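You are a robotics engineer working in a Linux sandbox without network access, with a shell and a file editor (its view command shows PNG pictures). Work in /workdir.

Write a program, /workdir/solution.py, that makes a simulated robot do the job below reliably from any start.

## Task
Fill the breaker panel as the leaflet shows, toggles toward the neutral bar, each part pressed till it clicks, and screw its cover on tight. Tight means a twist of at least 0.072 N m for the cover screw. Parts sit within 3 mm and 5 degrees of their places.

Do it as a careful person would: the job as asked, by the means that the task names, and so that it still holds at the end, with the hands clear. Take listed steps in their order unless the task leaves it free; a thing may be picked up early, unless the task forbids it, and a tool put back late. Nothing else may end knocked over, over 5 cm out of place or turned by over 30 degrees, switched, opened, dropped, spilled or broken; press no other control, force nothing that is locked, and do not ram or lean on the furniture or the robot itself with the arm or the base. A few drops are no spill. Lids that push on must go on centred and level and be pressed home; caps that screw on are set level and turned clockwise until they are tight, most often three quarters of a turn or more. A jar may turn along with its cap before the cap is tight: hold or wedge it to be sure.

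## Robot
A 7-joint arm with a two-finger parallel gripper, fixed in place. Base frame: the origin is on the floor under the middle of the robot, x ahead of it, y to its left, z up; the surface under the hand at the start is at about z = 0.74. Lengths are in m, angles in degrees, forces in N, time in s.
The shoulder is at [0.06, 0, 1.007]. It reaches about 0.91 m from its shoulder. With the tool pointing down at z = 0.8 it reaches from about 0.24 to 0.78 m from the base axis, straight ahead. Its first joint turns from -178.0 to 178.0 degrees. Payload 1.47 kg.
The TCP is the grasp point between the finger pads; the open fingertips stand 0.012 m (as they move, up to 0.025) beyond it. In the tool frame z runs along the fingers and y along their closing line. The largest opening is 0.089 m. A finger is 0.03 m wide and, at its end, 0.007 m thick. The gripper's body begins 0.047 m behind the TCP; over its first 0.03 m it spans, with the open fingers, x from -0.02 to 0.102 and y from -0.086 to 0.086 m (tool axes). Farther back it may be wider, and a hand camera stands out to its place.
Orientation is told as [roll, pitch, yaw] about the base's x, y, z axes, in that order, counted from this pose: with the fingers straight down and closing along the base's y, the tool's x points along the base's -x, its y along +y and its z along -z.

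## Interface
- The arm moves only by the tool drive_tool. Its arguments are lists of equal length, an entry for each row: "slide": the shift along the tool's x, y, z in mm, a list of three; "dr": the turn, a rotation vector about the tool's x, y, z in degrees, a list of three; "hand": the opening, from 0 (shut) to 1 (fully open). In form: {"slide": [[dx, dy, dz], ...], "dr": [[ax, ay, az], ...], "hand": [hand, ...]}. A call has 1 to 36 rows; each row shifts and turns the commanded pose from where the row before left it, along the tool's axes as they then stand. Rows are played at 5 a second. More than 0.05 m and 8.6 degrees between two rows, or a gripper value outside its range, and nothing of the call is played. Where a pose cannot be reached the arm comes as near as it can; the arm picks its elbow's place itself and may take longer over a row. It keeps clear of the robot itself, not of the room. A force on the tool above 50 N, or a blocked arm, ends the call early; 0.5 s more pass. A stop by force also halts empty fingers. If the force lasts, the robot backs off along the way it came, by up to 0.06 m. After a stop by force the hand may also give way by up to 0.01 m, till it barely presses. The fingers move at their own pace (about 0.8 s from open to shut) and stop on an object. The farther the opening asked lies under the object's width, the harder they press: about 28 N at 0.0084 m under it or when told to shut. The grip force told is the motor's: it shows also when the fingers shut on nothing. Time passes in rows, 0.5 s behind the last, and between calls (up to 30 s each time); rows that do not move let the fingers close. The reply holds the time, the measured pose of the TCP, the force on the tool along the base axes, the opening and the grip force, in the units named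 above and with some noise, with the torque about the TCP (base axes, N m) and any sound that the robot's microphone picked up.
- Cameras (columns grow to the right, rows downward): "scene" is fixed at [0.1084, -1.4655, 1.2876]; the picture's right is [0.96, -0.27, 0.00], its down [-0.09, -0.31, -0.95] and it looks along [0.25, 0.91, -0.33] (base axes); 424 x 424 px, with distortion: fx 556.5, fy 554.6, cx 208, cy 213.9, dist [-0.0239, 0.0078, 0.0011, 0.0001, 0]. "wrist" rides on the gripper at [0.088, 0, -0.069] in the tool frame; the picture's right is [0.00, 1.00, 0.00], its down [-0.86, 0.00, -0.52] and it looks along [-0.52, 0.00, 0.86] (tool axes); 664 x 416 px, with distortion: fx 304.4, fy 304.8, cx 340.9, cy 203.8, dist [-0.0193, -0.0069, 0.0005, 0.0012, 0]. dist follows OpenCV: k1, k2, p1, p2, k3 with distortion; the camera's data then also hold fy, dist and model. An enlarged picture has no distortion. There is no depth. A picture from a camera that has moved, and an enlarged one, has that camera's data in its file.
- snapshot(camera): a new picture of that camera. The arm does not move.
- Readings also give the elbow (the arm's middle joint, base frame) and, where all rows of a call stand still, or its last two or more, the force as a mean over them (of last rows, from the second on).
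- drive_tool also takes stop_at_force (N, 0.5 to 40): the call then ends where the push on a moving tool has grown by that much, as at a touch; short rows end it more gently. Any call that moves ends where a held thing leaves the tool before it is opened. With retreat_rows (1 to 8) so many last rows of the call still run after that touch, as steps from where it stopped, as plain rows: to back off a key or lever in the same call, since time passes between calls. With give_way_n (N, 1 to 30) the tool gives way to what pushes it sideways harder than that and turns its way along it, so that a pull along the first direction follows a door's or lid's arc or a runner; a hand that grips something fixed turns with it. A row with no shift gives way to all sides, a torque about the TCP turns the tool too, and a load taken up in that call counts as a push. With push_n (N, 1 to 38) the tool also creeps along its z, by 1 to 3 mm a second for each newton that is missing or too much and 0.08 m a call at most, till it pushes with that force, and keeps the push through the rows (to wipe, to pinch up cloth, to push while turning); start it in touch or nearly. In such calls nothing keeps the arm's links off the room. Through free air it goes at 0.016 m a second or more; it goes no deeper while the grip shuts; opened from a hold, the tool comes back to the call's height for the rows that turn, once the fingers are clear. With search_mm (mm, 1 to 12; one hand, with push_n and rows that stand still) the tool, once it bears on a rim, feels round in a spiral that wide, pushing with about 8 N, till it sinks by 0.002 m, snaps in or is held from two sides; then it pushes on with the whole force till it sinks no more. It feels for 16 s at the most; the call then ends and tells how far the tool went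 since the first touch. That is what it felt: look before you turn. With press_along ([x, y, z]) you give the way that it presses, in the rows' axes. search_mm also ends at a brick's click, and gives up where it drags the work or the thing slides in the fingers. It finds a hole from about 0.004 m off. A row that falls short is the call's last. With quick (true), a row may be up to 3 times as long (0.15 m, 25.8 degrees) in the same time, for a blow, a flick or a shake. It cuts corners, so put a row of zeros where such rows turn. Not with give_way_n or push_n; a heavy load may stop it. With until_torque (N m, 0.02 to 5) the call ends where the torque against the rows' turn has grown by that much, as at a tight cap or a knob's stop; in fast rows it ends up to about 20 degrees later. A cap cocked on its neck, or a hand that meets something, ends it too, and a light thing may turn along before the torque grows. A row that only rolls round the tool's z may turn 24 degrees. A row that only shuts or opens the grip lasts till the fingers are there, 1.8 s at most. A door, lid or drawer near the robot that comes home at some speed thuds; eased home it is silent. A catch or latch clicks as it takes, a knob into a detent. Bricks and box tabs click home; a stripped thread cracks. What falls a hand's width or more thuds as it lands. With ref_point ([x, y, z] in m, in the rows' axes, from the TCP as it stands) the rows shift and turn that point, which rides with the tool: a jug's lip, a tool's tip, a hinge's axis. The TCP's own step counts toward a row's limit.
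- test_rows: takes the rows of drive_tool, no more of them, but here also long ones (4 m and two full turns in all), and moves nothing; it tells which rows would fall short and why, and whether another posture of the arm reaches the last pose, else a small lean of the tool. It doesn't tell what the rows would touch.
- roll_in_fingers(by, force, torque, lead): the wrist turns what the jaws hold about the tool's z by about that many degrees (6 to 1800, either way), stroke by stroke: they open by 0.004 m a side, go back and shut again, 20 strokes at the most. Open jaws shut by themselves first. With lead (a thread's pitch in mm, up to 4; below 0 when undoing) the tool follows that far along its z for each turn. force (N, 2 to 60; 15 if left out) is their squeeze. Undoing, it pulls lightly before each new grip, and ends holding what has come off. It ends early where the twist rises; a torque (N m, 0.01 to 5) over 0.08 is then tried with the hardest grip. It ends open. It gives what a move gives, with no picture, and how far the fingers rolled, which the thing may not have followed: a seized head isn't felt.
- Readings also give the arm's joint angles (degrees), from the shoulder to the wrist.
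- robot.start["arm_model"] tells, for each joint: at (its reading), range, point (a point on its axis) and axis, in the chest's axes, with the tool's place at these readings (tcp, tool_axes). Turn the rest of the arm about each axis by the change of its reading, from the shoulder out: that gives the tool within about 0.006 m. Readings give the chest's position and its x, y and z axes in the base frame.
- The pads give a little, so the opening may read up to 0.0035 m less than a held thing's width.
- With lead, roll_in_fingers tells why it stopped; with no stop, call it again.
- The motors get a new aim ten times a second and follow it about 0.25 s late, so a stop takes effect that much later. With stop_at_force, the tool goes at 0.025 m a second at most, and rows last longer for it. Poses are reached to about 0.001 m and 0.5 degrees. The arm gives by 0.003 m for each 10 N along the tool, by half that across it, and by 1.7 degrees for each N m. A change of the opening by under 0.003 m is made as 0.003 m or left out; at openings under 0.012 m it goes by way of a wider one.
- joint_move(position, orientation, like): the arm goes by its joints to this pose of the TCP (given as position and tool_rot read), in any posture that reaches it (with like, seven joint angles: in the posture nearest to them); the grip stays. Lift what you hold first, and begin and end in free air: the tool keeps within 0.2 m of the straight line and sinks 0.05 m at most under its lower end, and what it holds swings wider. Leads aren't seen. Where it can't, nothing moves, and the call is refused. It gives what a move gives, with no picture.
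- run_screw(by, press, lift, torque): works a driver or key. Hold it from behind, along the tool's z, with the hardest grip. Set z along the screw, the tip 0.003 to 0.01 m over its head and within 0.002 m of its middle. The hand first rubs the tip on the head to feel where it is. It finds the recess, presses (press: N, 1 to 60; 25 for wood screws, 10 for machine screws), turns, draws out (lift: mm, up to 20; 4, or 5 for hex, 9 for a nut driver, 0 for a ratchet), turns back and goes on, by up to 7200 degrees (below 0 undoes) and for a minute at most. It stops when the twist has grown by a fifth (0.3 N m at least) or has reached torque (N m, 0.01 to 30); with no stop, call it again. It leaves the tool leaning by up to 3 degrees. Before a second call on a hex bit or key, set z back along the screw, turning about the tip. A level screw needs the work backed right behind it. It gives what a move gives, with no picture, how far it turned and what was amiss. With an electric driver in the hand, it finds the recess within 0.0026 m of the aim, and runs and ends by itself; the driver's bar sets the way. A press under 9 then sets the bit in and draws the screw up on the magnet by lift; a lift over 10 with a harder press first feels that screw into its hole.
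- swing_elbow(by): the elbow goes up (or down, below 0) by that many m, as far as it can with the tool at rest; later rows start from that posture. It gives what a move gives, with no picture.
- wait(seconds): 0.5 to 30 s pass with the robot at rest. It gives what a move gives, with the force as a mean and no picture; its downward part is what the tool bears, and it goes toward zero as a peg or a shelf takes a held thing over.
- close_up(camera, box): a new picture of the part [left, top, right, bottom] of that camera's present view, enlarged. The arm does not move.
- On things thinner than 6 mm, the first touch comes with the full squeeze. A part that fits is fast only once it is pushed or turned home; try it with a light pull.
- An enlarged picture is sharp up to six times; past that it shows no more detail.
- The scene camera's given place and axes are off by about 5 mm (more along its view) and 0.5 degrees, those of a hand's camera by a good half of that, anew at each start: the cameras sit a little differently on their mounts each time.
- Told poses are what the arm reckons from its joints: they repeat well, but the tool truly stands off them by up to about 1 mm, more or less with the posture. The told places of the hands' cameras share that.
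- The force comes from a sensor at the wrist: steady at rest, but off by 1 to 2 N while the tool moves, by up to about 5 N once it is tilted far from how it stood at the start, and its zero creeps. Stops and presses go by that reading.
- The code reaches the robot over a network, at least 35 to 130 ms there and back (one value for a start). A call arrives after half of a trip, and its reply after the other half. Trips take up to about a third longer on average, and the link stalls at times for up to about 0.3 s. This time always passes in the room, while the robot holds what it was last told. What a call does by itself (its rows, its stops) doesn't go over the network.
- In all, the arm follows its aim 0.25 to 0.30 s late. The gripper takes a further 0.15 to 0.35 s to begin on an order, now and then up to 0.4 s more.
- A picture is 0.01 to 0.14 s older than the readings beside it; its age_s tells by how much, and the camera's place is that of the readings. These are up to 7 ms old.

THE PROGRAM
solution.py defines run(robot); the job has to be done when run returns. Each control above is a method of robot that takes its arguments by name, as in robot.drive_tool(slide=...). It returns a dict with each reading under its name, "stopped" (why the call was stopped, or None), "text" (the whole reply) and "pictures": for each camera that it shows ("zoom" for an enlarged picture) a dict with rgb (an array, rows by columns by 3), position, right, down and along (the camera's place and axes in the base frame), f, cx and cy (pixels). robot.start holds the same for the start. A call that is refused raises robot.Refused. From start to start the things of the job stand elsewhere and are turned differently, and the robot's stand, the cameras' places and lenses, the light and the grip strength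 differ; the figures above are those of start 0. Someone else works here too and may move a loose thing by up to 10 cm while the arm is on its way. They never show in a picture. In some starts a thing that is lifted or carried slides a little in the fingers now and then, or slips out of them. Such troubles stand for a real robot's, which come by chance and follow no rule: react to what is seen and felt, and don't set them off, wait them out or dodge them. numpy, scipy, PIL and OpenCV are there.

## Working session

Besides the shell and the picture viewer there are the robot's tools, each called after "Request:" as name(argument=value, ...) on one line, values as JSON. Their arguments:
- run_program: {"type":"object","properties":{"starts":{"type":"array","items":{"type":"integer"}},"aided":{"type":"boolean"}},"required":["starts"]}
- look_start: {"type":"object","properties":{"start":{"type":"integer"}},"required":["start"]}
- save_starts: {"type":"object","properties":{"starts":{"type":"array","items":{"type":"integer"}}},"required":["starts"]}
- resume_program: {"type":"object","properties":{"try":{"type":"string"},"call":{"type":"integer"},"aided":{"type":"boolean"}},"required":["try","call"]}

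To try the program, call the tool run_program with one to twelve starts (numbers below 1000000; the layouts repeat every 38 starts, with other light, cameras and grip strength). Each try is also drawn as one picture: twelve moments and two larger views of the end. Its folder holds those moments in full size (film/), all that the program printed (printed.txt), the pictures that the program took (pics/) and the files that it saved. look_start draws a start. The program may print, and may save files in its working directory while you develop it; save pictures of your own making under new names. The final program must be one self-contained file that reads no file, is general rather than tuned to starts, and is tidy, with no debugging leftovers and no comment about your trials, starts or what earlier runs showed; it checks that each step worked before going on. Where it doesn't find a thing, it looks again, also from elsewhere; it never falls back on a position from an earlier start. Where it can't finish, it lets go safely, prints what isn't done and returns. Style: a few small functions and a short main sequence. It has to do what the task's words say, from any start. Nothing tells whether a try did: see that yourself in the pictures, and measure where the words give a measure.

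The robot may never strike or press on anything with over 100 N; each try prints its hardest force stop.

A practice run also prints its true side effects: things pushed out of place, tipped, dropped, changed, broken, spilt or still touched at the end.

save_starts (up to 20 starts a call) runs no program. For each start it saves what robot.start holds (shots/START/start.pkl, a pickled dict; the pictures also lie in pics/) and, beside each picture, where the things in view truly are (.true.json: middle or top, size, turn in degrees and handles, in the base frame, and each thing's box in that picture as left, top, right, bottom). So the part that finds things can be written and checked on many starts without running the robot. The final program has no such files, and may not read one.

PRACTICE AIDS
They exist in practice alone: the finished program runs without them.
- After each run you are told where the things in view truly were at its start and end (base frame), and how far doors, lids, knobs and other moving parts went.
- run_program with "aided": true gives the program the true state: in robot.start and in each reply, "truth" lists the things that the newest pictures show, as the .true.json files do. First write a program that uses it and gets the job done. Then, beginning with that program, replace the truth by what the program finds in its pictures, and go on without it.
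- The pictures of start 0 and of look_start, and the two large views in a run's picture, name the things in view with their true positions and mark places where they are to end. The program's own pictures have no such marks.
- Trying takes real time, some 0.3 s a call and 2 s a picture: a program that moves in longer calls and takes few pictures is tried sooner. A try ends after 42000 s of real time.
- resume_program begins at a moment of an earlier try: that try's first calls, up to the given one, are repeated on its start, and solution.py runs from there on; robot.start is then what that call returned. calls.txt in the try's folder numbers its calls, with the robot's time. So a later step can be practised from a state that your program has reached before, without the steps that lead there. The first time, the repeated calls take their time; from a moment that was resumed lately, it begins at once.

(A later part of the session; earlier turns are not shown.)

Request:
run_program(starts=[215,194,228,229,230,231,232,233,234,236])

```text
start 215: the program ran to its end; ended at 1900 s after 907 calls; force stops 0; side effects: none; picture: runs/062_start215/film.png
truly, at the start (base frame, m): panel cover middle [0.416, 0.224, 0.75], turned 13.0 degrees; fifteen amp breaker middle [0.668, -0.299, 0.752], turned -11.0 degrees; twenty amp breaker middle [0.669, -0.183, 0.752], turned -138.0 degrees; thirty amp breaker middle [0.366, -0.014, 0.776], turned -37.0 degrees; blank filler middle [0.485, -0.313, 0.752], turned 153.0 degrees; twenty amp breaker middle [0.414, -0.6, 0.752], turned -119.0 degrees; fifteen amp breaker middle [0.381, -0.439, 0.752], turned 34.0 degrees; twenty amp breaker middle [0.343, -0.256, 0.752], turned 65.0 degrees; neutral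 bar middle [0.66, 0.085, 0.746], turned -37.0 degrees; cover screw middle [0.678, -0.393, 0.744], turned -149.0 degrees; cover screw middle [0.659, -0.521, 0.744], turned 148.0 degrees; cross screwdriver middle [0.61, -0.37, 0.755], turned -90.0 degrees
truly, at the end (base frame, m): panel cover middle [0.51, -0.08, 0.802], turned -90.0 degrees; fifteen amp breaker middle [0.535, -0.131, 0.782], turned -90.0 degrees; twenty amp breaker middle [0.535, -0.105, 0.782], turned -90.0 degrees; thirty amp breaker middle [0.535, -0.055, 0.782], turned -90.0 degrees; blank filler middle [0.535, -0.08, 0.777], turned 90.0 degrees; twenty amp breaker middle [0.535, -0.156, 0.782], turned -90.0 degrees; fifteen amp breaker middle [0.535, -0.004, 0.782], turned -90.0 degrees; twenty amp breaker middle [0.535, -0.029, 0.782], turned -90.0 degrees; cover screw middle [0.535, 0.029, 0.79], turned 96.0 degrees; cover screw middle [0.535, -0.189, 0.79], turned -141.0 degrees; cross screwdriver middle [0.61, -0.37, 0.755], turned -90.0 degrees; breaker panel leaflet middle [0.842, -0.112, 0.873], turned -92.0 degrees
Trouble: the bar part has slipped out.
Trouble: the red part did not come down as it should.
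Trouble: the red part has slipped out.
The panel is filled and closed.
clicks 8

start 194: the program ran to its end; ended at 2004 s after 983 calls; force stops 0; side effects: none; picture: runs/062_start194/film.png
truly, at the start (base frame, m): panel cover middle [0.448, 0.37, 0.75], turned 30.0 degrees; fifteen amp breaker middle [0.413, -0.287, 0.752], turned -85.0 degrees; twenty amp breaker middle [0.29, -0.027, 0.752], turned -16.0 degrees; thirty amp breaker middle [0.294, -0.152, 0.752], turned -11.0 degrees; blank filler middle [0.508, -0.543, 0.752], turned 108.0 degrees; twenty amp breaker middle [0.296, -0.435, 0.752], turned -75.0 degrees; fifteen amp breaker middle [0.63, -0.523, 0.752], turned -77.0 degrees; twenty amp breaker middle [0.61, -0.168, 0.752], turned 14.0 degrees; neutral bar middle [0.586, 0.107, 0.746], turned 112.0 degrees; cover screw middle [0.27, -0.262, 0.743], turned 159.0 degrees; cover screw middle [0.528, -0.189, 0.747], turned -66.0 degrees
truly, at the end (base frame, m): panel cover middle [0.46, -0.079, 0.802], turned -90.0 degrees; fifteen amp breaker middle [0.485, -0.004, 0.782], turned -90.0 degrees; twenty amp breaker middle [0.485, -0.029, 0.782], turned -90.0 degrees; thirty amp breaker middle [0.485, -0.055, 0.782], turned -90.0 degrees; blank filler middle [0.485, -0.08, 0.777], turned 90.0 degrees; twenty amp breaker middle [0.485, -0.105, 0.782], turned -90.0 degrees; fifteen amp breaker middle [0.485, -0.131, 0.782], turned -90.0 degrees; twenty amp breaker middle [0.485, -0.156, 0.782], turned -90.0 degrees; cover screw middle [0.485, 0.029, 0.79], turned 98.0 degrees; cover screw middle [0.485, -0.189, 0.79], turned 3.0 degrees; cross screwdriver middle [0.615, -0.336, 0.755], turned -86.0 degrees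; breaker panel leaflet middle [0.78, -0.008, 0.873], turned -94.0 degrees
Trouble: the screw part could not be gripped where it lay.
Trouble: the white part did not come down as it should.
The panel is filled and closed.
clicks 8

start 228: the program ran to its end; ended at 1876 s after 879 calls; force stops 0; side effects: none; picture: runs/062_start228/film.png
truly, at the start (base frame, m): panel cover middle [0.521, 0.219, 0.75], turned 71.0 degrees; fifteen amp breaker middle [0.463, -0.371, 0.752], turned 20.0 degrees; twenty amp breaker middle [0.658, -0.102, 0.752], turned -25.0 degrees; thirty amp breaker middle [0.609, -0.637, 0.752], turned -41.0 degrees; blank filler middle [0.411, -0.581, 0.752], turned -123.0 degrees; twenty amp breaker middle [0.337, -0.219, 0.752], turned 91.0 degrees; fifteen amp breaker middle [0.364, -0.097, 0.752], turned 52.0 degrees; twenty amp breaker middle [0.664, -0.237, 0.752], turned -109.0 degrees; neutral bar middle [0.702, 0.13, 0.746], turned -94.0 degrees; cover screw middle [0.569, -0.298, 0.743], turned -3.0 degrees; cover screw middle [0.344, -0.341, 0.743], turned 116.0 degrees
truly, at the end (base frame, m): panel cover middle [0.509, -0.13, 0.802], turned -90.0 degrees; fifteen amp breaker middle [0.535, -0.181, 0.782], turned -90.0 degrees; twenty amp breaker middle [0.535, -0.155, 0.782], turned -90.0 degrees; thirty amp breaker middle [0.535, -0.105, 0.782], turned -90.0 degrees; blank filler middle [0.535, -0.13, 0.777], turned -90.0 degrees; twenty amp breaker middle [0.535, -0.079, 0.782], turned -90.0 degrees; fifteen amp breaker middle [0.535, -0.054, 0.782], turned -90.0 degrees; twenty amp breaker middle [0.535, -0.206, 0.782], turned -90.0 degrees; cover screw middle [0.535, -0.239, 0.79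], turned -111.0 degrees; cover screw middle [0.535, -0.021, 0.79], turned 101.0 degrees; cross screwdriver middle [0.642, -0.418, 0.755], turned -108.0 degrees; breaker panel leaflet middle [0.842, -0.043, 0.873], turned -88.0 degrees
Trouble: the blue part has slipped out.
The panel is filled and closed.
clicks 8

start 229: the program ran to its end; ended at 1920 s after 908 calls; force stops 0; side effects: none; picture: runs/062_start229/film.png
truly, at the start (base frame, m): panel cover middle [0.2, 0.489, 0.75], turned -12.0 degrees; fifteen amp breaker middle [0.86, 0.024, 0.752], turned -24.0 degrees; twenty amp breaker middle [0.673, 0.122, 0.752], turned 129.0 degrees; thirty amp breaker middle [0.554, 0.055, 0.752], turned 17.0 degrees; blank filler middle [0.759, -0.076, 0.752], turned 90.0 degrees; twenty amp breaker middle [0.732, -0.13, 0.752], turned -110.0 degrees; fifteen amp breaker middle [0.422, 0.141, 0.752], turned 152.0 degrees; twenty amp breaker middle [0.742, 0.303, 0.752], turned 89.0 degrees; neutral bar middle [0.4, 0.666, 0.746], turned -92.0 degrees; cover screw middle [0.571, 0.145, 0.744], turned -149.0 degrees; cover screw middle [0.677, 0.087, 0.744], turned 24.0 degrees
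truly, at the end (base frame, m): panel cover middle [0.488, 0.304, 0.802], turned -45.0 degrees; fifteen amp breaker middle [0.542, 0.286, 0.782], turned -45.0 degrees; twenty amp breaker middle [0.47, 0.358, 0.782], turned -45.0 degrees; thirty amp breaker middle [0.488, 0.34, 0.782], turned -45.0 degrees; blank filler middle [0.506, 0.322, 0.777], turned 135.0 degrees; twenty amp breaker middle [0.524, 0.304, 0.782], turned -45.0 degrees; fifteen amp breaker middle [0.452, 0.376, 0.782], turned -45.0 degrees; twenty amp breaker middle [0.56, 0.268, 0.782], turned -45.0 degrees; cover screw middle [0.429, 0.399, 0.79], turned 126.0 degrees; cover screw middle [0.583, 0.245, 0.79], turned -64.0 degrees; cross screwdriver middle [0.756, 0.166, 0.755], turned -44.0 degrees; breaker panel leaflet middle [0.737, 0.54, 0.873], turned -45.0 degrees
Trouble: the green part has slipped out.
Trouble: the green part has slipped out.
Trouble: the green part has slipped out.
The panel is filled and closed.
clicks 8

start 230: the program ran to its end; ended at 1896 s after 966 calls; force stops 0; side effects: none; picture: runs/062_start230/film.png
truly, at the start (base frame, m): panel cover middle [0.745, 0.141, 0.75], turned -50.0 degrees; fifteen amp breaker middle [0.365, -0.279, 0.752], turned 67.0 degrees; twenty amp breaker middle [0.666, -0.282, 0.752], turned 42.0 degrees; thirty amp breaker middle [0.241, -0.302, 0.752], turned -50.0 degrees; blank filler middle [0.458, -0.201, 0.77], turned 46.0 degrees; twenty amp breaker middle [0.169, -0.393, 0.752], turned -6.0 degrees; fifteen amp breaker middle [0.287, -0.185, 0.752], turned 10.0 degrees; twenty amp breaker middle [0.386, -0.098, 0.752], turned 84.0 degrees; neutral bar middle [0.825, -0.078, 0.746],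 turned -63.0 degrees; cover screw middle [0.333, -0.362, 0.743], turned -30.0 degrees; cover screw middle [0.461, -0.372, 0.744], turned -117.0 degrees; cross screwdriver middle [0.49, -0.441, 0.755], turned -120.0 degrees
truly, at the end (base frame, m): panel cover middle [0.587, -0.134, 0.802], turned -135.0 degrees; fifteen amp breaker middle [0.569, -0.188, 0.782], turned -135.0 degrees; twenty amp breaker middle [0.551, -0.206, 0.782], turned -135.0 degrees; thirty amp breaker middle [0.623, -0.134, 0.782], turned -135.0 degrees; blank filler middle [0.605, -0.152, 0.777], turned -135.0 degrees; twenty amp breaker middle [0.587, -0.17, 0.782], turned -135.0 degrees; fifteen amp breaker middle [0.658, -0.098, 0.782], turned -135.0 degrees; twenty amp breaker middle [0.641, -0.116, 0.782], turned -135.0 degrees; cover screw middle [0.528, -0.229, 0.79], turned -135.0 degrees; cross screwdriver middle [0.49, -0.441, 0.755], turned -120.0 degrees; breaker panel leaflet middle [0.86, -0.326, 0.873], turned -136.0 degrees
The panel is filled and closed.
clicks 8

start 231: the program ran to its end; ended at 2717 s after 1500 calls; force stops 0; side effects: none; picture: runs/062_start231/film.png
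truly, at the start (base frame, m): panel cover middle [0.084, 0.614, 0.75], turned 137.0 degrees; fifteen amp breaker middle [0.488, 0.514, 0.752], turned 9.0 degrees; twenty amp breaker middle [0.403, 0.256, 0.752], turned -61.0 degrees; thirty amp breaker middle [0.554, 0.277, 0.752], turned -174.0 degrees; blank filler middle [0.268, 0.324, 0.77], turned 42.0 degrees; twenty amp breaker middle [0.737, 0.12, 0.752], turned -153.0 degrees; fifteen amp breaker middle [0.516, 0.14, 0.752], turned -121.0 degrees; twenty amp breaker middle [0.322, 0.209, 0.752], turned 89.0 degrees; neutral bar middle [0.312, 0.673, 0.746], turned -41.0 degrees; cover screw middle [0.473, 0.208, 0.743], turned -79.0 degrees
truly, at the end (base frame, m): panel cover middle [0.347, 0.444, 0.802], turned -45.0 degrees; fifteen amp breaker middle [0.4, 0.427, 0.782], turned -45.0 degrees; twenty amp breaker middle [0.382, 0.445, 0.782], turned -45.0 degrees; thirty amp breaker middle [0.346, 0.481, 0.782], turned -45.0 degrees; blank filler middle [0.364, 0.463, 0.777], turned -45.0 degrees; twenty amp breaker middle [0.418, 0.409, 0.782], turned -45.0 degrees; fifteen amp breaker middle [0.31, 0.517, 0.782], turned -45.0 degrees; twenty amp breaker middle [0.328, 0.499, 0.782], turned -45.0 degrees; cover screw middle [0.441, 0.386, 0.79], turned -163.0 degrees; cover screw middle [0.287, 0.54, 0.79], turned 133.0 degrees; cross screwdriver middle [0.663, 0.326, 0.755], turned -51.0 degrees; breaker panel leaflet middle [0.598, 0.658, 0.873], turned -49.0 degrees
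Trouble: the blue part is not where it was.
Trouble: the red part has slipped out.
Trouble: the screw does not go into its hole.
Trouble: the screw does not go into its hole.
Trouble: the screw does not go into its hole.
Trouble: the screw does not go into its hole.
Trouble: the fingers missed the screw's head.
The panel is filled and closed.
clicks 8

start 232: the program ran to its end; ended at 2206 s after 1080 calls; force stops 0; side effects: none; picture: runs/062_start232/film.png
truly, at the start (base frame, m): panel cover middle [0.448, 0.37, 0.75], turned 30.0 degrees; fifteen amp breaker middle [0.413, -0.287, 0.752], turned -85.0 degrees; twenty amp breaker middle [0.29, -0.027, 0.752], turned -16.0 degrees; thirty amp breaker middle [0.294, -0.152, 0.752], turned -11.0 degrees; blank filler middle [0.508, -0.543, 0.752], turned 108.0 degrees; twenty amp breaker middle [0.296, -0.435, 0.752], turned -75.0 degrees; fifteen amp breaker middle [0.63, -0.523, 0.752], turned -77.0 degrees; twenty amp breaker middle [0.61, -0.168, 0.752], turned 14.0 degrees; neutral bar middle [0.586, 0.107, 0.746], turned 112.0 degrees; cover screw middle [0.27, -0.262, 0.743], turned 159.0 degrees; cover screw middle [0.528, -0.189, 0.747], turned -66.0 degrees; breaker panel leaflet middle [0.78, -0.008, 0.873], turned -94.0 degrees; cross screwdriver middle [0.615, -0.336, 0.755], turned -86.0 degrees
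truly, at the end (base frame, m): panel cover middle [0.46, -0.081, 0.802], turned -90.0 degrees; fifteen amp breaker middle [0.485, -0.004, 0.782], turned -90.0 degrees; twenty amp breaker middle [0.485, -0.029, 0.782], turned -90.0 degrees; thirty amp breaker middle [0.485, -0.055, 0.782], turned -90.0 degrees; blank filler middle [0.485, -0.08, 0.777], turned -90.0 degrees; twenty amp breaker middle [0.485, -0.105, 0.782], turned -90.0 degrees; fifteen amp breaker middle [0.485, -0.131, 0.782], turned -90.0 degrees; twenty amp breaker middle [0.485, -0.156, 0.782], turned -90.0 degrees; cover screw middle [0.485, 0.029, 0.79], turned 97.0 degrees; cover screw middle [0.485, -0.189, 0.79], turned 3.0 degrees; cross screwdriver middle [0.615, -0.336, 0.755], turned -86.0 degrees; breaker panel leaflet middle [0.78, -0.008, 0.873], turned -94.0 degrees
Trouble: the screw part could not be gripped where it lay.
Trouble: the bar part has slipped out.
Trouble: the fingers missed the blue part.
Trouble: the blue part has slipped out.
Trouble: the red part has slipped out.
The panel is filled and closed.
clicks 8

start 233: the program ran to its end; ended at 1833 s after 854 calls; force stops 0; side effects: none; picture: runs/062_start233/film.png
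truly, at the start (base frame, m): panel cover middle [0.162, 0.515, 0.75], turned -29.0 degrees; fifteen amp breaker middle [0.549, 0.451, 0.752], turned 97.0 degrees; twenty amp breaker middle [0.393, 0.112, 0.752], turned 62.0 degrees; thirty amp breaker middle [0.686, -0.014, 0.752], turned -44.0 degrees; blank filler middle [0.806, 0.069, 0.752], turned -48.0 degrees; twenty amp breaker middle [0.603, -0.074, 0.752], turned 117.0 degrees; fifteen amp breaker middle [0.552, 0.091, 0.752], turned 99.0 degrees; twenty amp breaker middle [0.305, 0.185, 0.752], turned -175.0 degrees; neutral bar middle [0.326, 0.644, 0.746], turned -75.0 degrees; cover screw middle [0.469, 0.17, 0.743], turned 134.0 degrees; cover screw middle [0.633, 0.229, 0.744], turned 144.0 degrees; cross screwdriver middle [0.681, 0.258, 0.755], turned -47.0 degrees
truly, at the end (base frame, m): panel cover middle [0.417, 0.375, 0.802], turned -45.0 degrees; fifteen amp breaker middle [0.471, 0.356, 0.782], turned -45.0 degrees; twenty amp breaker middle [0.453, 0.374, 0.782], turned -45.0 degrees; thirty amp breaker middle [0.417, 0.41, 0.782], turned -45.0 degrees; blank filler middle [0.435, 0.392, 0.777], turned -45.0 degrees; twenty amp breaker middle [0.489, 0.338, 0.782], turned -45.0 degrees; fifteen amp breaker middle [0.381, 0.446, 0.782], turned -45.0 degrees; twenty amp breaker middle [0.399, 0.428, 0.782], turned -45.0 degrees; cover screw middle [0.358, 0.469, 0.79], turned 154.0 degrees; cover screw middle [0.512, 0.315, 0.79], turned -62.0 degrees; cross screwdriver middle [0.681, 0.258, 0.755], turned -47.0 degrees; breaker panel leaflet middle [0.618, 0.643, 0.873], turned -46.0 degrees
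Trouble: the fingers missed the blue part.
The panel is filled and closed.
clicks 8

start 234: the program ran to its end; ended at 1885 s after 871 calls; force stops 0; side effects: none; picture: runs/062_start234/film.png
truly, at the start (base frame, m): panel cover middle [0.439, 0.248, 0.75], turned 138.0 degrees; fifteen amp breaker middle [0.375, -0.416, 0.752], turned -5.0 degrees; twenty amp breaker middle [0.446, -0.307, 0.752], turned 154.0 degrees; thirty amp breaker middle [0.372, -0.112, 0.776], turned 165.0 degrees; blank filler middle [0.547, -0.42, 0.752], turned 32.0 degrees; twenty amp breaker middle [0.326, -0.276, 0.752], turned -173.0 degrees; fifteen amp breaker middle [0.407, -0.555, 0.752], turned -77.0 degrees; twenty amp breaker middle [0.599, -0.589, 0.752], turned 16.0 degrees; neutral bar middle [0.663, 0.274, 0.746], turned -136.0 degrees; cover screw middle [0.555, -0.292, 0.743], turned -171.0 degrees; cover screw middle [0.662, -0.254, 0.743], turned 114.0 degrees; breaker panel leaflet middle [0.805, -0.052, 0.873], turned -85.0 degrees
truly, at the end (base frame, m): panel cover middle [0.511, -0.129, 0.802], turned -90.0 degrees; fifteen amp breaker middle [0.535, -0.054, 0.782], turned -90.0 degrees; twenty amp breaker middle [0.535, -0.155, 0.782], turned -90.0 degrees; thirty amp breaker middle [0.535, -0.105, 0.782], turned -90.0 degrees; blank filler middle [0.535, -0.13, 0.777], turned -90.0 degrees; twenty amp breaker middle [0.535, -0.079, 0.782], turned -90.0 degrees; fifteen amp breaker middle [0.535, -0.181, 0.782], turned -90.0 degrees; twenty amp breaker middle [0.535, -0.206, 0.782], turned -90.0 degrees; cover screw middle [0.535, -0.239, 0.79], turned -137.0 degrees; cover screw middle [0.535, -0.021, 0.79],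 turned 98.0 degrees; cross screwdriver middle [0.673, -0.405, 0.755], turned -99.0 degrees; breaker panel leaflet middle [0.805, -0.052, 0.873], turned -85.0 degrees
The panel is filled and closed.
clicks 8

start 236: the program ran to its end; ended at 5778 s after 2960 calls; force stops 1, the hardest at 52 N; side effects: none; picture: runs/062_start236/film.png
truly, at the start (base frame, m): panel cover middle [0.659, 0.361, 0.75], turned -82.0 degrees; fifteen amp breaker middle [0.675, -0.058, 0.752], turned -27.0 degrees; twenty amp breaker middle [0.322, -0.317, 0.752], turned 14.0 degrees; thirty amp breaker middle [0.381, -0.473, 0.752], turned 62.0 degrees; blank filler middle [0.379, -0.16, 0.752], turned -158.0 degrees; twenty amp breaker middle [0.483, -0.324, 0.752], turned -13.0 degrees; fifteen amp breaker middle [0.332, -0.064, 0.752], turned 2.0 degrees; twenty amp breaker middle [0.356, 0.048, 0.776], turned -153.0 degrees; neutral bar middle [0.592, 0.169, 0.746], turned 154.0 degrees; cover screw middle [0.462, -0.186, 0.743], turned -84.0 degrees; cover screw middle [0.493, -0.034, 0.748], turned -26.0 degrees
truly, at the end (base frame, m): panel cover middle [0.509, -0.03, 0.802], turned -90.0 degrees; fifteen amp breaker middle [0.535, -0.081, 0.782], turned -90.0 degrees; twenty amp breaker middle [0.535, -0.055, 0.782], turned -90.0 degrees; thirty amp breaker middle [0.535, -0.005, 0.782], turned -90.0 degrees; blank filler middle [0.535, -0.03, 0.777], turned -90.0 degrees; twenty amp breaker middle [0.535, -0.106, 0.782], turned -90.0 degrees; fifteen amp breaker middle [0.535, 0.046, 0.782], turned -90.0 degrees; twenty amp breaker middle [0.535, 0.021, 0.782], turned -90.0 degrees; cover screw middle [0.535, 0.079, 0.794],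 turned -85.0 degrees; cover screw middle [0.454, 0.202, 0.743], turned 159.0 degrees
Trouble: the views of the panel do not agree.
Trouble: the fingers missed the screw part.
Trouble: something glints in the box.
Trouble: the bar part is not where it was.
Trouble: the bar part did not come down as it should.
Trouble: the bar part did not come down as it should.
Trouble: something is in the way to the bar part.
Trouble: the bar part did not come down as it should.
Trouble: the bar part did not come down as it should.
Trouble: the cover does not go over the breakers.
Trouble: the cover does not go over the breakers.
Trouble: the screw does not stand in its hole.
Trouble: the screw does not go into its hole.
Trouble: the screw does not go into its hole.
Trouble: the screw does not go into its hole.
Trouble: the screw does not go into its hole.
Trouble: the screw does not go into its hole.
Trouble: the screw part has slipped out.
Trouble: the screw does not go into its hole.
Trouble: the screw does not go into its hole.
Trouble: the screw does not go into its hole.
Trouble: the screw part could not be gripped where it lay.
Trouble: the screw part could not be gripped where it lay.
Trouble: the screw part has slipped out.
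Trouble: the screw does not go into its hole.
Not done: setting the left screw; setting the right screw; tightening the left screw; tightening the right screw
clicks 8
```

```bash
cd /workdir; grep -n -E "STEP|Trouble|TROUBLE" runs/062_start236/log.txt | head -70; cat dev/debug.py | head -80
```

```text
1:[0 0] STEP begin
29:[47 82.2] STEP clear_box
48:[72 168.8] take TROUBLE the fingers missed the screw part
141:[207 532.9] STEP fit_bar
167:[226 575.7] take TROUBLE the bar part is not where it was
542:[278 740.1] put TROUBLE the bar part did not come down as it should
620:[362 1023.0] put TROUBLE the bar part did not come down as it should
683:[430 1249.8] take TROUBLE something is in the way to the bar part
738:[494 1484.5] put TROUBLE the bar part did not come down as it should
793:[558 1724.0] put TROUBLE the bar part did not come down as it should
876:[642 1966.2] STEP fit_breaker blue 76.2
972:[719 2107.5] STEP fit_breaker red 50.8
1011:[749 2152.2] STEP fit_breaker green 25.4
1067:[795 2236.4] STEP fit_breaker white 0.0
1121:[839 2326.3] STEP fit_breaker red -25.4
1177:[885 2411.2] STEP fit_breaker blue -50.8
1219:[921 2497.3] STEP fit_breaker red -76.2
1273:[965 2575.0] STEP press_row
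1274:[965 2575.0] STEP fit_cover
1407:[1093 2804.7] STEP set_screw 109.0
2139:[1927 4185.6] put TROUBLE the screw part has slipped out
2736:[2553 5180.2] next_move TROUBLE the screw part could not be gripped where it lay
2807:[2651 5373.6] next_move TROUBLE the screw part could not be gripped where it lay
2866:[2735 5530.7] put TROUBLE the screw part has slipped out

# ======== dev only
import pickle, time, sys, glob, traceback
class Rec:
    def __init__(s,r): s.r=r; s.start=r.start; s.Refused=r.Refused; s.n=0; s.clock=0; s.log=open('log.txt','w'); s.views=[]
    def __getattr__(s,name):
        f=getattr(s.r,name)
        def g(**k):
            try: r=f(**k)
            except s.Refused as e: s.log.write(f'   refused {name} {str(e)[:80]}\n'); raise
            if name=='test_rows':
                s.n+=1
                if 'every row is in reach' not in r: s.log.write(f'   test_rows {r["text"][18:30]} {r["text"].split("(")[1][:32]}\n')
                return r
            s.n+=1; s.clock=r.get('clock',s.clock); s.last=r
            if 'position' not in r and 'heard' in r['text']: s.log.write(f'   {name} '+str([l for l in r['text'].split('\n') if 'heard' in l])+'\n')
            if 'position' in r:
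                ex=[l[:170 if 'limit' in l else 60] for l in r['text'].split('\n') if not l.startswith(('stops so far','hardest press','clock','position','tool_rot','force','mean force','moment','grip_','joint','elbow','chest'))]
                o={a:b for a,b in k.items() if a not in('slide','dr','hand','position','orientation','like')}
                s.log.write(f"  {s.n} {s.clock} {name[:5]}{len(k.get('hand',[]))} {o or ''} {np.round(np.multiply(r['position'],1000),1).tolist()} {r['tool_rot']} F{r.get('mean force',r['force'])} M{r['moment']} w{r['grip_width']*1000:.1f} J{[round(j) for j in r['joint angles']]} {ex or ''}\n"); s.log.flush()
            return r
        return g
R=None
def log(*a):
    t=' '.join(str(np.round(x,2).tolist()) if isinstance(x,(np.ndarray,float,np.floating)) else str(x) for x in a); R.log.write(f'[{R.n} {R.clock}] {t}\n'); R.log.flush()
def six(T): return np.r_[T[:3,3],rotvec(T)].round(1)
_pic=Bench.picture
def picture(s,*a,**k):
    v=_pic(s,*a,**k); v.n=R.n; cv2.imwrite(f'v{R.n:04d}.png',v.rgb.astype(np.uint8)[:,:,::-1])
    R.views.append(dict(n=R.n,told=v.told,f=v.f,centre=v.centre,hand=v.hand.pose,w=s.arm.width,fix=s.fix.copy(),who='<'.join(f.name for f in traceback.extract_stack()[-2:-7:-1] if f.name not in('g','<listcomp>')),things=freeze(s.fixed+s.loose),load=freeze([s.arm.load] if s.arm.load else []),table=freeze([s.table] if s.table else []),fits=[]))
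    pickle.dump(R.views,open('views.pkl','wb')); return v
Bench.picture=picture
def freeze(ts): return [(x.kind,x.pose.copy(),None if x.shape is PANEL or (x.kind in KINDS and x.shape is KINDS[x.kind].shape) else [o.corners for o in x.shape.solids]) for x in ts]
def thaw(ts): return [Thing(k,Shape([Solid(x) for x in c]) if c else PANEL if k=='panel' else KINDS[k].shape,P) for k,P,c in ts]
def fitlog(_fit):
  def fit(thing,views,slack,*a,**k):
    P=thing.pose.copy(); q=_fit(thing,views,slack,*a,**k); who=sys._getframe(1).f_code.co_name
    if who not in('spot','fallen','calibrate','leaflet_in','refit','screw_near'):
        A=k.get('axes'); A=np.eye(4) if A is None else A; C=shift(*at(P,thing.shape.middle)); C[:3,:3]=A[:3,:3]
        log('fit',who,thing.kind,'q',float(q),six(inv(C)@thing.pose@inv(P)@C)); R.views[-1]['fits'].append(('row' if thing.shape is ROW else thing.kind,P,thing.pose.copy(),q)); pickle.dump(R.views,open('views.pkl','wb'))
    return q
  return fit
fit=fitlog(fit); refit=fitlog(refit)
_glide=Arm.glide
def glide(s,*a):
    t=time.process_time(); r=_glide(s,*a); log('glide',r,'cpu',time.process_time()-t); return r
Arm.glide=glide
def traced(name):
    f=globals()[name]
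    def g(*a,**k):
        t=time.process_time()
        try: r=f(*a,**k)
        except Trouble as e: log(name,'TROUBLE',e); raise
        if name=='next_move': log(name,a[1].kind,a[1].middle.round(),'w',r[0].width,'play',r[0].play,'flaw',r[0].flaw,'slant',slant(a[1].pose@r[0].pose),*(('->',slant(r[1].pose@r[0].pose),r[1].middle.round()) if r[1] else ()),'cpu',time.process_time()-t)
        elif name=='locate': log(name,r.kind,r.middle.round(1),'up',r.pose[2,:3].round(1),'stray'*r.stray)
        elif name=='fallen': log(name,a[2],*((r.middle.round(),r.pose[2,:3].round(1),edge_quality(a[0],r,a[3])) if r else [None]),'cpu',time.process_time()-t)
        elif name=='screws_on': log(name,[at(inv(a[2].pose),x.middle).round().tolist() for x in r])
        elif name=='screw_near': log(name,*((at(inv(a[2].pose),r.pose[:3,3]),r.pose[2,2],edge_quality(a[0],r,a[3])) if r else [None]))
        elif name=='head_height': log(name,r)
        elif name=='sweep': log('swept cpu',time.process_time()-t)
        elif name=='press': log(name,r,'aim-off',(inv(a[1])@a[0].pose)[:3,3],'clicks',a[0].clicks,a[2])
        elif name=='survey': log(name,[(x.kind,*x.middle[:2].round().astype(int).tolist()) for x in a[0].loose],'cpu',time.process_time()-t)
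        elif name=='calibrate': log(name,r,six(a[0].pose))
        return r
    globals()[name]=g
for name in ('next_move','locate','survey','calibrate','take','put','press_home','recover','fit_cover','set_screw','tighten','fallen','screws_on','screw_near','press','clear_box','sweep','head_height'): traced(name)
def checkpoint(b,tag):
    pickle.dump(dict(n=R.n,fix=b.fix,mounts=b.mounts,mount=b.mount,lens={k:v for k,v in b.lens.items()},fixed=freeze(b.fixed),loose=freeze(b.loose),table=freeze([b.table]),wanted=b.wanted,aim=b.arm.aim,opening=b.arm.opening,pose=b.arm.pose,kin=b.arm.kinematics.__dict__,last={k:v for k,v in R.last.items() if k!='pictures'},arm={k:getattr(b.arm,k) for k in('pose','width','joints','force','moment','stopped','text')}),open(f'ck_{tag}.pkl','wb')); log('CHECKPOINT',tag)
def restore(robot,path):
    d=pickle.load(open(path,'rb')); b=Bench.__new__(Bench); a=b.arm=Arm.__new__(Arm); a.robot=b.robot=robot; a.kinematics=Kinematics.__new__(Kinematics); a.kinematics.__dict__=d['kin']; a.load=None
    a.__dict__.update(d['arm']); a.aim=d['aim']; a.opening=d['opening']; b.fix=d['fix']; b.mounts=d.get('mounts',[d['mount']]); b.lens=d['lens']; b.fixed=thaw(d['fixed']); b.loose=thaw(d['loose']); b.table=thaw(d['table'])[0]; b.panel=b.fixed[1]; b.wanted=d['wanted']; b.surveys=1; R.n=d['n']
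    return b
```

View /workdir/runs/062_start236/film.png

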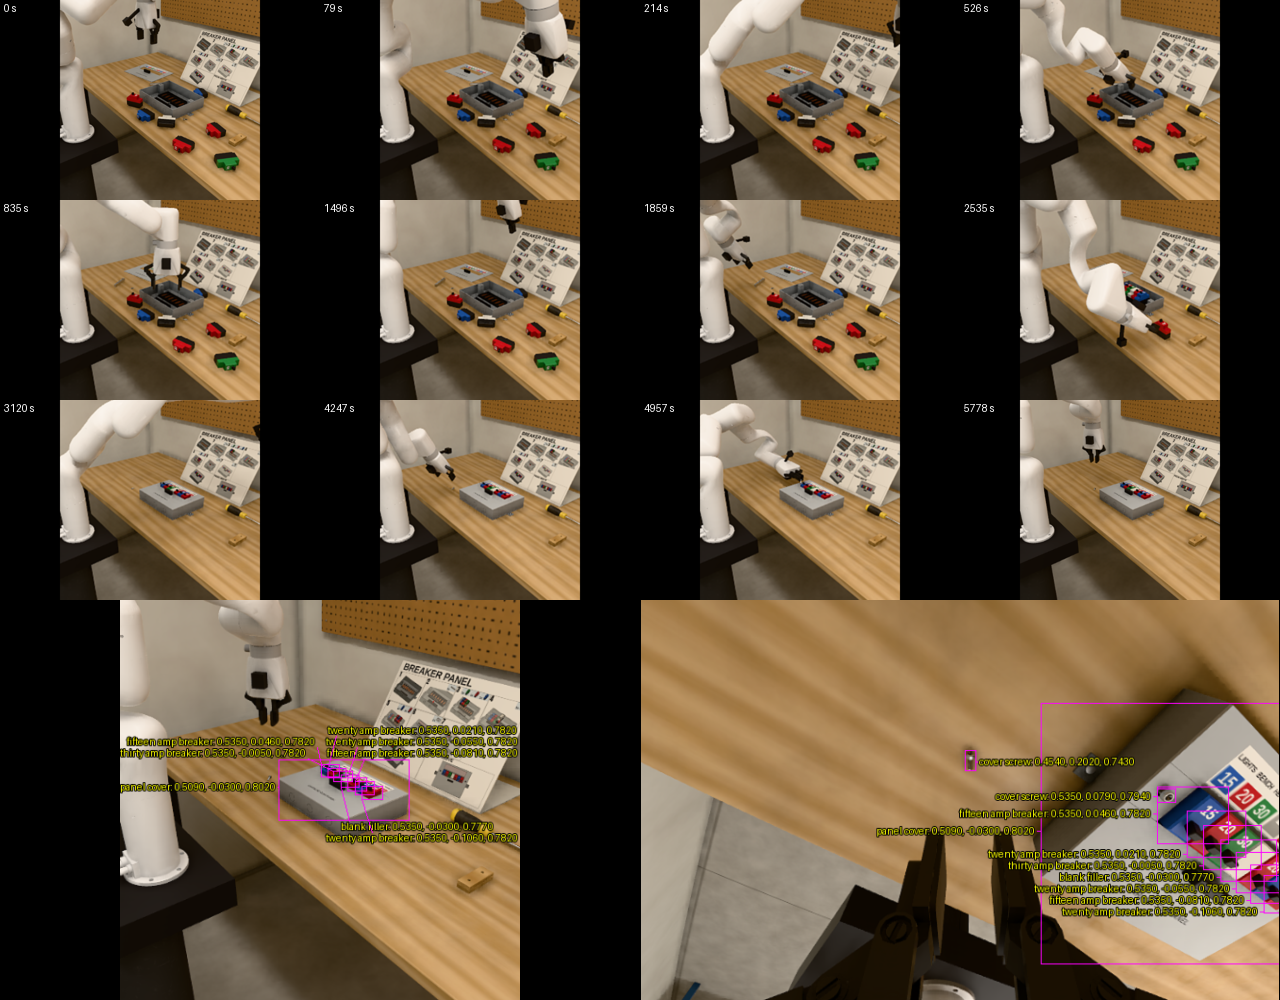

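```bash
cd /workdir; L=runs/062_start236/log.txt; grep -E "^\[" $L | sed -n 1,60p | cut -c1-170; grep -n "has_screw" $L
```

```text
[0 0] STEP begin
[16 26.9] calibrate 0.88 [534.1, -30.3, 742.0, 0.0, 0.0, -0.1]
[32 54.3] calibrate 0.68 [533.8, -31.0, 743.2, 0.0, 0.0, 0.0]
[47 82.2] survey [('cover', 658, 359), ('blue', 673, -60), ('red', 481, -324), ('green', 377, -474), ('white', 375, -165), ('red', 318, -315), ('blue', 328, -68), ('red',
[47 82.2] STEP clear_box
[60 129.1] screws_on [[-49.0, -3.0, 9.0]]
[66 139.9] screw_near [-48.59, -1.92, 12.8] 0.01 0.75
[66 139.9] next_move screw [492.0, -35.0, 756.0] w 9 play 7 flaw 5.02 slant 0.0 -> 0.0 [450.0, 220.0, 744.0] cpu 1.6
[72 168.8] take TROUBLE the fingers missed the screw part
[100 231.2] fallen white None cpu 30.15
[108 274.3] fit inspect white q 0.74 [0.2, -0.1, 0.0, 0.0, -0.0, -0.3]
[108 274.3] fallen white [378.0, -162.0, 753.0] [0.0, -1.0, -0.0] 0.7900000214576721 cpu 3.85
[108 274.3] survey [('cover', 657, 359), ('blue', 672, -61), ('red', 481, -325), ('green', 377, -474), ('red', 318, -316), ('blue', 328, -69), ('red', 353, 44), ('bar', 5
[121 298.6] screws_on [[-49.0, -11.0, 9.0]]
[127 312.3] screw_near None
[155 379.6] fallen red None cpu 31.66
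[163 423.4] fit inspect red q 0.56 [0.8, -1.0, 0.0, 0.0, 0.0, 0.0]
[163 423.4] fallen red None cpu 18.84
[163 423.4] survey [('cover', 659, 359), ('blue', 673, -59), ('red', 318, -315), ('green', 377, -473), ('white', 374, -163), ('red', 481, -324), ('blue', 327, -67), ('bar
[176 462.1] screws_on [[-49.0, -11.0, 9.0]]
[182 475.3] screw_near [-48.77, -8.28, 9.36] 0.09 0.6200000047683716
[182 475.3] next_move screw [492.0, -39.0, 752.0] w 9 play 5 flaw 1.39 slant 0.0 -> 0.0 [450.0, 220.0, 744.0] cpu 1.25
[190 504.0] glide True cpu 0.6
[207 532.9] screws_on []
[207 532.9] STEP fit_bar
[209 536.1] fit rolled_by_studs bar q 0.14 [-1.5, -2.9, 0.0, 0.0, 0.0, -0.0]
[209 536.1] fit rolled_by_studs bar q 0.97 [0.0, -0.0, 0.0, 0.0, -0.0, -0.0]
[209 536.1] fit rolled_by_studs bar q 0.65 [-2.1, -2.2, 0.0, -0.0, 0.0, -0.0]
[209 536.1] fit rolled_by_studs bar q 0.58 [-1.9, -2.7, 0.0, -0.0, 0.0, -0.0]
[209 536.1] locate bar [590.8, 170.8, 746.0] up [-1.0, 0.0, 0.0] 
[209 536.1] next_move bar [591.0, 171.0, 746.0] w 16 play 12.0 flaw 8.0 slant 30.0 -> 60.0 [430.0, 320.0, 790.0] cpu 1.41
[212 542.6] fit take bar q 0.94 [-0.3, -1.2, 0.0, -0.0, 0.0, 0.3]
[217 560.2] glide True cpu 1.15
[218 560.2] fit check_load bar q 0.78 [-0.5, 2.5, 1.9, -0.0, -2.2, -0.0]
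[222 569.0] next_move bar [430.0, 320.0, 790.0] w 12 play 12.0 flaw 8.0 slant 60.0 -> 30.0 [430.0, 320.0, 750.0] cpu 0.16
[226 575.7] fit take bar q 0.32 [-2.5, -1.9, 0.0, -0.0, 0.0, 1.6]
[226 575.7] take TROUBLE the bar part is not where it was
[254 639.1] fallen bar None cpu 53.06
[254 639.1] fit standing_bar bar q 0.94 [0.5, -1.0, 0.0, -0.0, 0.0, -1.7]
[254 639.1] fit standing_bar bar q 0.94 [0.5, -0.9, 0.0, 0.0, -0.0, -16.7]
[254 639.1] fit standing_bar bar q 0.54 [0.8, -1.2, 0.0, 0.0, -0.0, -13.2]
[254 639.1] fit standing_bar bar q 0.52 [-1.0, 0.3, 0.0, -0.0, 0.0, -4.7]
[254 639.1] fit standing_bar bar q 0.44 [-2.3, -1.5, 0.0, 0.0, 0.0, -4.9]
[254 639.1] fit standing_bar bar q 0.44 [-2.3, -1.5, 0.0, 0.0, -0.0, -19.6]
[254 639.1] fit standing_bar bar q 0.42 [-0.3, -1.4, 0.0, 0.0, -0.0, -1.5]
[254 639.1] fit standing_bar bar q 0.41 [-0.0, -1.1, -0.0, -0.0, -0.0, -9.9]
[254 639.1] fit standing_bar bar q 0.6 [0.0, 1.8, 0.0, 0.0, -0.0, 15.1]
[254 639.1] fit standing_bar bar q 0.55 [0.4, 1.9, 0.0, -0.0, 0.0, -3.8]
[254 639.1] fit standing_bar bar q 0.61 [1.8, 2.4, 0.0, -0.0, 0.0, 19.7]
[254 639.1] fit standing_bar bar q 0.75 [0.6, 2.3, 0.0, -0.0, -0.0, 12.7]
[254 639.1] fit standing_bar bar q 0.76 [0.6, 2.3, 0.0, -0.0, 0.0, -2.2]
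[254 639.1] fit standing_bar bar q 0.68 [1.9, 2.4, -0.0, 0.0, -0.0, -1.5]
[254 639.1] fit standing_bar bar q 0.57 [3.9, 6.2, 0.0, 0.0, 0.0, 48.8]
[254 639.1] fit standing_bar bar q 0.54 [3.0, 1.4, 0.0, 0.0, -0.0, 42.4]
[254 639.1] fit standing_bar bar q 0.64 [3.8, 3.3, 0.0, 0.0, 0.0, 29.1]
[254 639.1] fit standing_bar bar q 0.7 [1.1, 2.5, 0.0, 0.0, -0.0, 12.6]
[254 639.1] fit standing_bar bar q 0.7 [1.0, 2.5, 0.0, -0.0, 0.0, -2.5]
[254 639.1] fit standing_bar bar q 0.72 [0.9, -1.4, 0.0, -0.0, 0.0, -15.9]
[254 639.1] fit standing_bar bar q 0.4 [-2.5, 3.2, 0.0, -0.0, -0.0, -31.5]
[254 639.1] fit standing_bar bar q 0.45 [2.7, -0.7, 0.0, 0.0, 0.0, -6.4]
1481:[1170 2928.9] fit has_screw screw q 0.55 [0.9, -0.2, 0.3, 0.0, 0.0, 0.0]
```

```bash
cd /workdir; grep -n "def calibrate" -A32 src/c_vision.py; grep -n "def fit" -A48 src/c_vision.py | head -120; cat dev/lib.py | head -60
```

```text
485:def calibrate(panel, views):
486-    """Fits the panel's pose and the camera's true place to the views; tells the misfit that is left."""
487-    marks = np.vstack([rectangle((-30, 30), (-85, 85), SOCKET), [[0, POST, RIM], [0, -POST, RIM]]])
488-    first, sightings = panel.pose, []
489-    for view in views:
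490-        seen = Thing("panel", PANEL, panel_in(view, first))
491-        if seen.pose is not None and fit(seen, [view], (5, 5, 8, 1, 1, 2), spans=(3, 2, 1, 0.6)) > 0.85:
492-            sightings.append((view, view.pixels(at(seen.pose, marks))))
493-    if len(sightings) < 4:
494-        return np.inf
495-
496-    def misfit(x):
497-        panel.pose = first @ motion([*x[:3], 0, 0, x[3]])
498-        views[0].fix[:] = motion(x[4:])
499-        parts = [(view.pixels(at(panel.pose, marks)) - pixels).ravel() / view.scale(panel.middle)
500-                 for view, pixels in sightings]
501-        return np.concatenate(parts + [0.6 * x[2:3], 0.6 * x[4:] / [2, 2, 4, 0.3, 0.3, 0.3]])
502-
503-    return np.sqrt(np.mean(misfit(least_squares(misfit, np.zeros(10)).x) ** 2))
151:def fit(thing, views, slack, others=(), spans=(4, 2, 1), axes=np.eye(4)):
152-    """Moves a thing till its outline lies on the pictures' edges, and tells how well it does.
153-
154-    slack tells how far it may shift along and turn about the axes.
155-    """
156-    slack, first = np.array(slack, float), thing.moved(np.eye(4))
157-    loose, x = np.nonzero(slack)[0], np.zeros(6)
158-
159-    def apply(values):
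160-        x[loose] = values
161-        thing.pose = first.nudged(x, axes).pose
162-
163-    def misfit(values):
164-        apply(values)
165-        parts = [((view.pixels(at(thing.pose, middles)) - found) * across).sum(1) * weight
166-                 for view, middles, found, across, weight in matches]
167-        return np.concatenate(parts + [values / slack[loose]])
168-
169-    for span in spans:
170-        matches = []
171-        for view in views:
172-            middles, halves = edge_pieces(view, thing, others)
173-            if len(middles) >= 6:
174-                found, across, strength = edges_near(view, at(thing.pose, middles), halves @ thing.pose[:3, :3].T, span)
175-                matches.append((view, middles, found, across, strength / view.scale(thing.middle) / (0.3 * span)))
176-        apply(least_squares(misfit, x[loose], loss="cauchy", x_scale=slack[loose], max_nfev=15).x)
177-    return edge_quality(views, thing, others)
178-
179-
180-def refit(thing, views, slack, others=(), axes=np.eye(4)):
181-    """Like fit, from several first guesses; the farther it moves the thing, the better that has to fit."""
182-    best, most = thing, -1.0
183-    for steps in itertools.product(*[(0, -1, 1) if extent > 2 else (0,) for extent in slack]):
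184-        guess = thing.nudged(np.multiply(steps, slack), axes)
185-        fit(guess, views, slack, others, (2, 1, 0.6), axes)
186-        score = edge_quality(views, guess, others, 0.5) - 0.006 * np.hypot(*gap(guess.pose, thing.pose))
187-        if score > most:
188-            best, most = guess, score
189-    thing.pose = best.pose
190-    return edge_quality(views, thing, others)
191-
192-
193-ON_TABLE = (10, 10, 0, 0, 0, 10)
194-
195-
196-def likeness_at(view, thing, maps, zoom, reach):
197-    """Slides a drawing of the thing over the maps; gives the best likeness and the shift in pixels."""
198-    eye = at(inv(thing.pose), view.eye)
199-    pad = int(np.clip(1.5 * thing.shape.radius * view.scale(thing.middle) * zoom, 8, 80)) + 4
import pickle,time,glob,json,sys,os
exec(''.join(open(f).read() for f in sorted(glob.glob('/workdir/src/*.py'))))
def mk(d,fix,w=89):
    T=d['told']; return View(dict(position=T[:3,3]/1000,down=T[:3,1],along=T[:3,2],f=d['f'],cx=d['centre'][0],cy=d['centre'][1],rgb=d['rgb']),fix,hand_at(d['hand'],d.get('w',w)))
def draw(v,things,scale=1):
    im=cv2.resize(v.rgb.astype(np.uint8)[:,:,::-1],None,fx=scale,fy=scale,interpolation=cv2.INTER_CUBIC)
    for t in things:
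        m,h=edge_pieces(v,t,[])
        for a,b in zip(v.pixels(at(t.pose,m-h)),v.pixels(at(t.pose,m+h))):
            cv2.line(im,tuple((((a+.5)*scale-.5)*16).round().astype(int)),tuple((((b+.5)*scale-.5)*16).round().astype(int)),(0,255,0) if t.kind!='other' else (255,0,255),1,cv2.LINE_AA,4)
    return im
def sheet(ims,n,out='/tmp/a.png',s=1):
    ims=[cv2.resize(i,None,fx=s,fy=s,interpolation=cv2.INTER_AREA) for i in ims]
    h=max(i.shape[0] for i in ims);w=max(i.shape[1] for i in ims)
    M=np.zeros((h*((len(ims)+n-1)//n),w*n,3),np.uint8)
    for k,i in enumerate(ims): M[k//n*h:k//n*h+i.shape[0],k%n*w:k%n*w+i.shape[1]]=i
    cv2.imwrite(out,M)
def survey(s):
    f=sorted(glob.glob(f'/workdir/runs/*_start{s}/survey.pkl'))[-1]; d=pickle.load(open(f,'rb'))
    fix=np.eye(4); cal=[mk(x,fix) for x in d['cal']]; sv=[mk(x,fix,0) for x in d['survey']]
    p=Thing('panel',PANEL,pickle.load(open('/workdir/dev/panels.pkl','rb'))[s]); p.pose[2,3]=740; calibrate(p,cal+([sv[2]] if len(cal)<6 else [])); survey.leaflet=mk(d['leaflet'],fix) if 'leaflet' in d else None
    return p,cal,sv

def truth(s):
    out={}
    for c in ('scene','wrist'):
        for t in json.load(open(f'/workdir/shots/{s}/pics/000_{c}.true.json'))['things']: out[tuple(t['centre'])]=t
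    return list(out.values())
def dims(make,p0,cases,spans=(1.5,1,.6,.6),free=(1,1,0,0,0,1)):
    """cases: list of (view, pose, others); make(params)->(lines, occluding shape or None). Fits params and a small pose change per case."""
    p=np.array(p0,float); n=len(p); fr=np.nonzero(free)[0]; X=np.zeros((len(cases),6))
    for span in spans:
        lines,occ=make(p); lines=np.array(lines,float); mid,half,idx=pieces(lines,7); frac=np.linalg.norm(mid-lines[idx,0],axis=1)/np.linalg.norm(lines[idx,1]-lines[idx,0],axis=1); M=[]
        for k,(v,pose,others) in enumerate(cases):
            P=pose@motion(X[k]); ok=v.sees(at(P,mid),others+([Thing('x',occ,P)] if occ else []))
            if ok.sum()<6: continue
            f,ac,w=edges_near(v,at(P,mid[ok]),half[ok]@P[:3,:3].T,span); M.append((k,ok,f,ac,w/v.scale(P[:3,3])/(.3*span)))
        def res(x):
            L=np.array(make(x[:n],True)[0] if make.__code__.co_argcount>1 else make(x[:n])[0],float); m=L[idx,0]+(L[idx,1]-L[idx,0])*frac[:,None]; X[:,fr]=x[n:].reshape(len(cases),-1)
            return np.concatenate([((cases[k][0].pixels(at(cases[k][1]@motion(X[k]),m[ok]))-f)*ac).sum(1)*w for k,ok,f,ac,w in M]+[(x[:n]-p0)/3,x[n:]/2])
        x=least_squares(res,np.r_[p,X[:,fr].ravel()],loss='cauchy',max_nfev=12).x; res(x); p=x[:n]
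    return p,X
def thaw(ts): return [Thing(k,Shape([Solid(x) for x in c]) if c else PANEL if k=='panel' else ROW if k=='row' else KINDS[k].shape,P) for k,P,c in ts]
def views_of(run,who='',lo=0,hi=10**9):
    out=[]
    for f in sorted(glob.glob(f'/workdir/runs/{run}/views.pkl')):
        for d in pickle.load(open(f,'rb')):
            if who in d['who'] and lo<=d['n']<=hi:
                d['rgb']=cv2.imread(os.path.dirname(f)+f"/v{d['n']:04d}.png")[:,:,::-1]; v=mk(d,d['fix']); v.d=d; v.tag=f"{f.split('/')[-2]}:{d['n']}"; out.append(v)
    return out
def label(im,t): cv2.putText(im,t,(4,16),0,.55,(0,255,255),1,cv2.LINE_AA); return im
```

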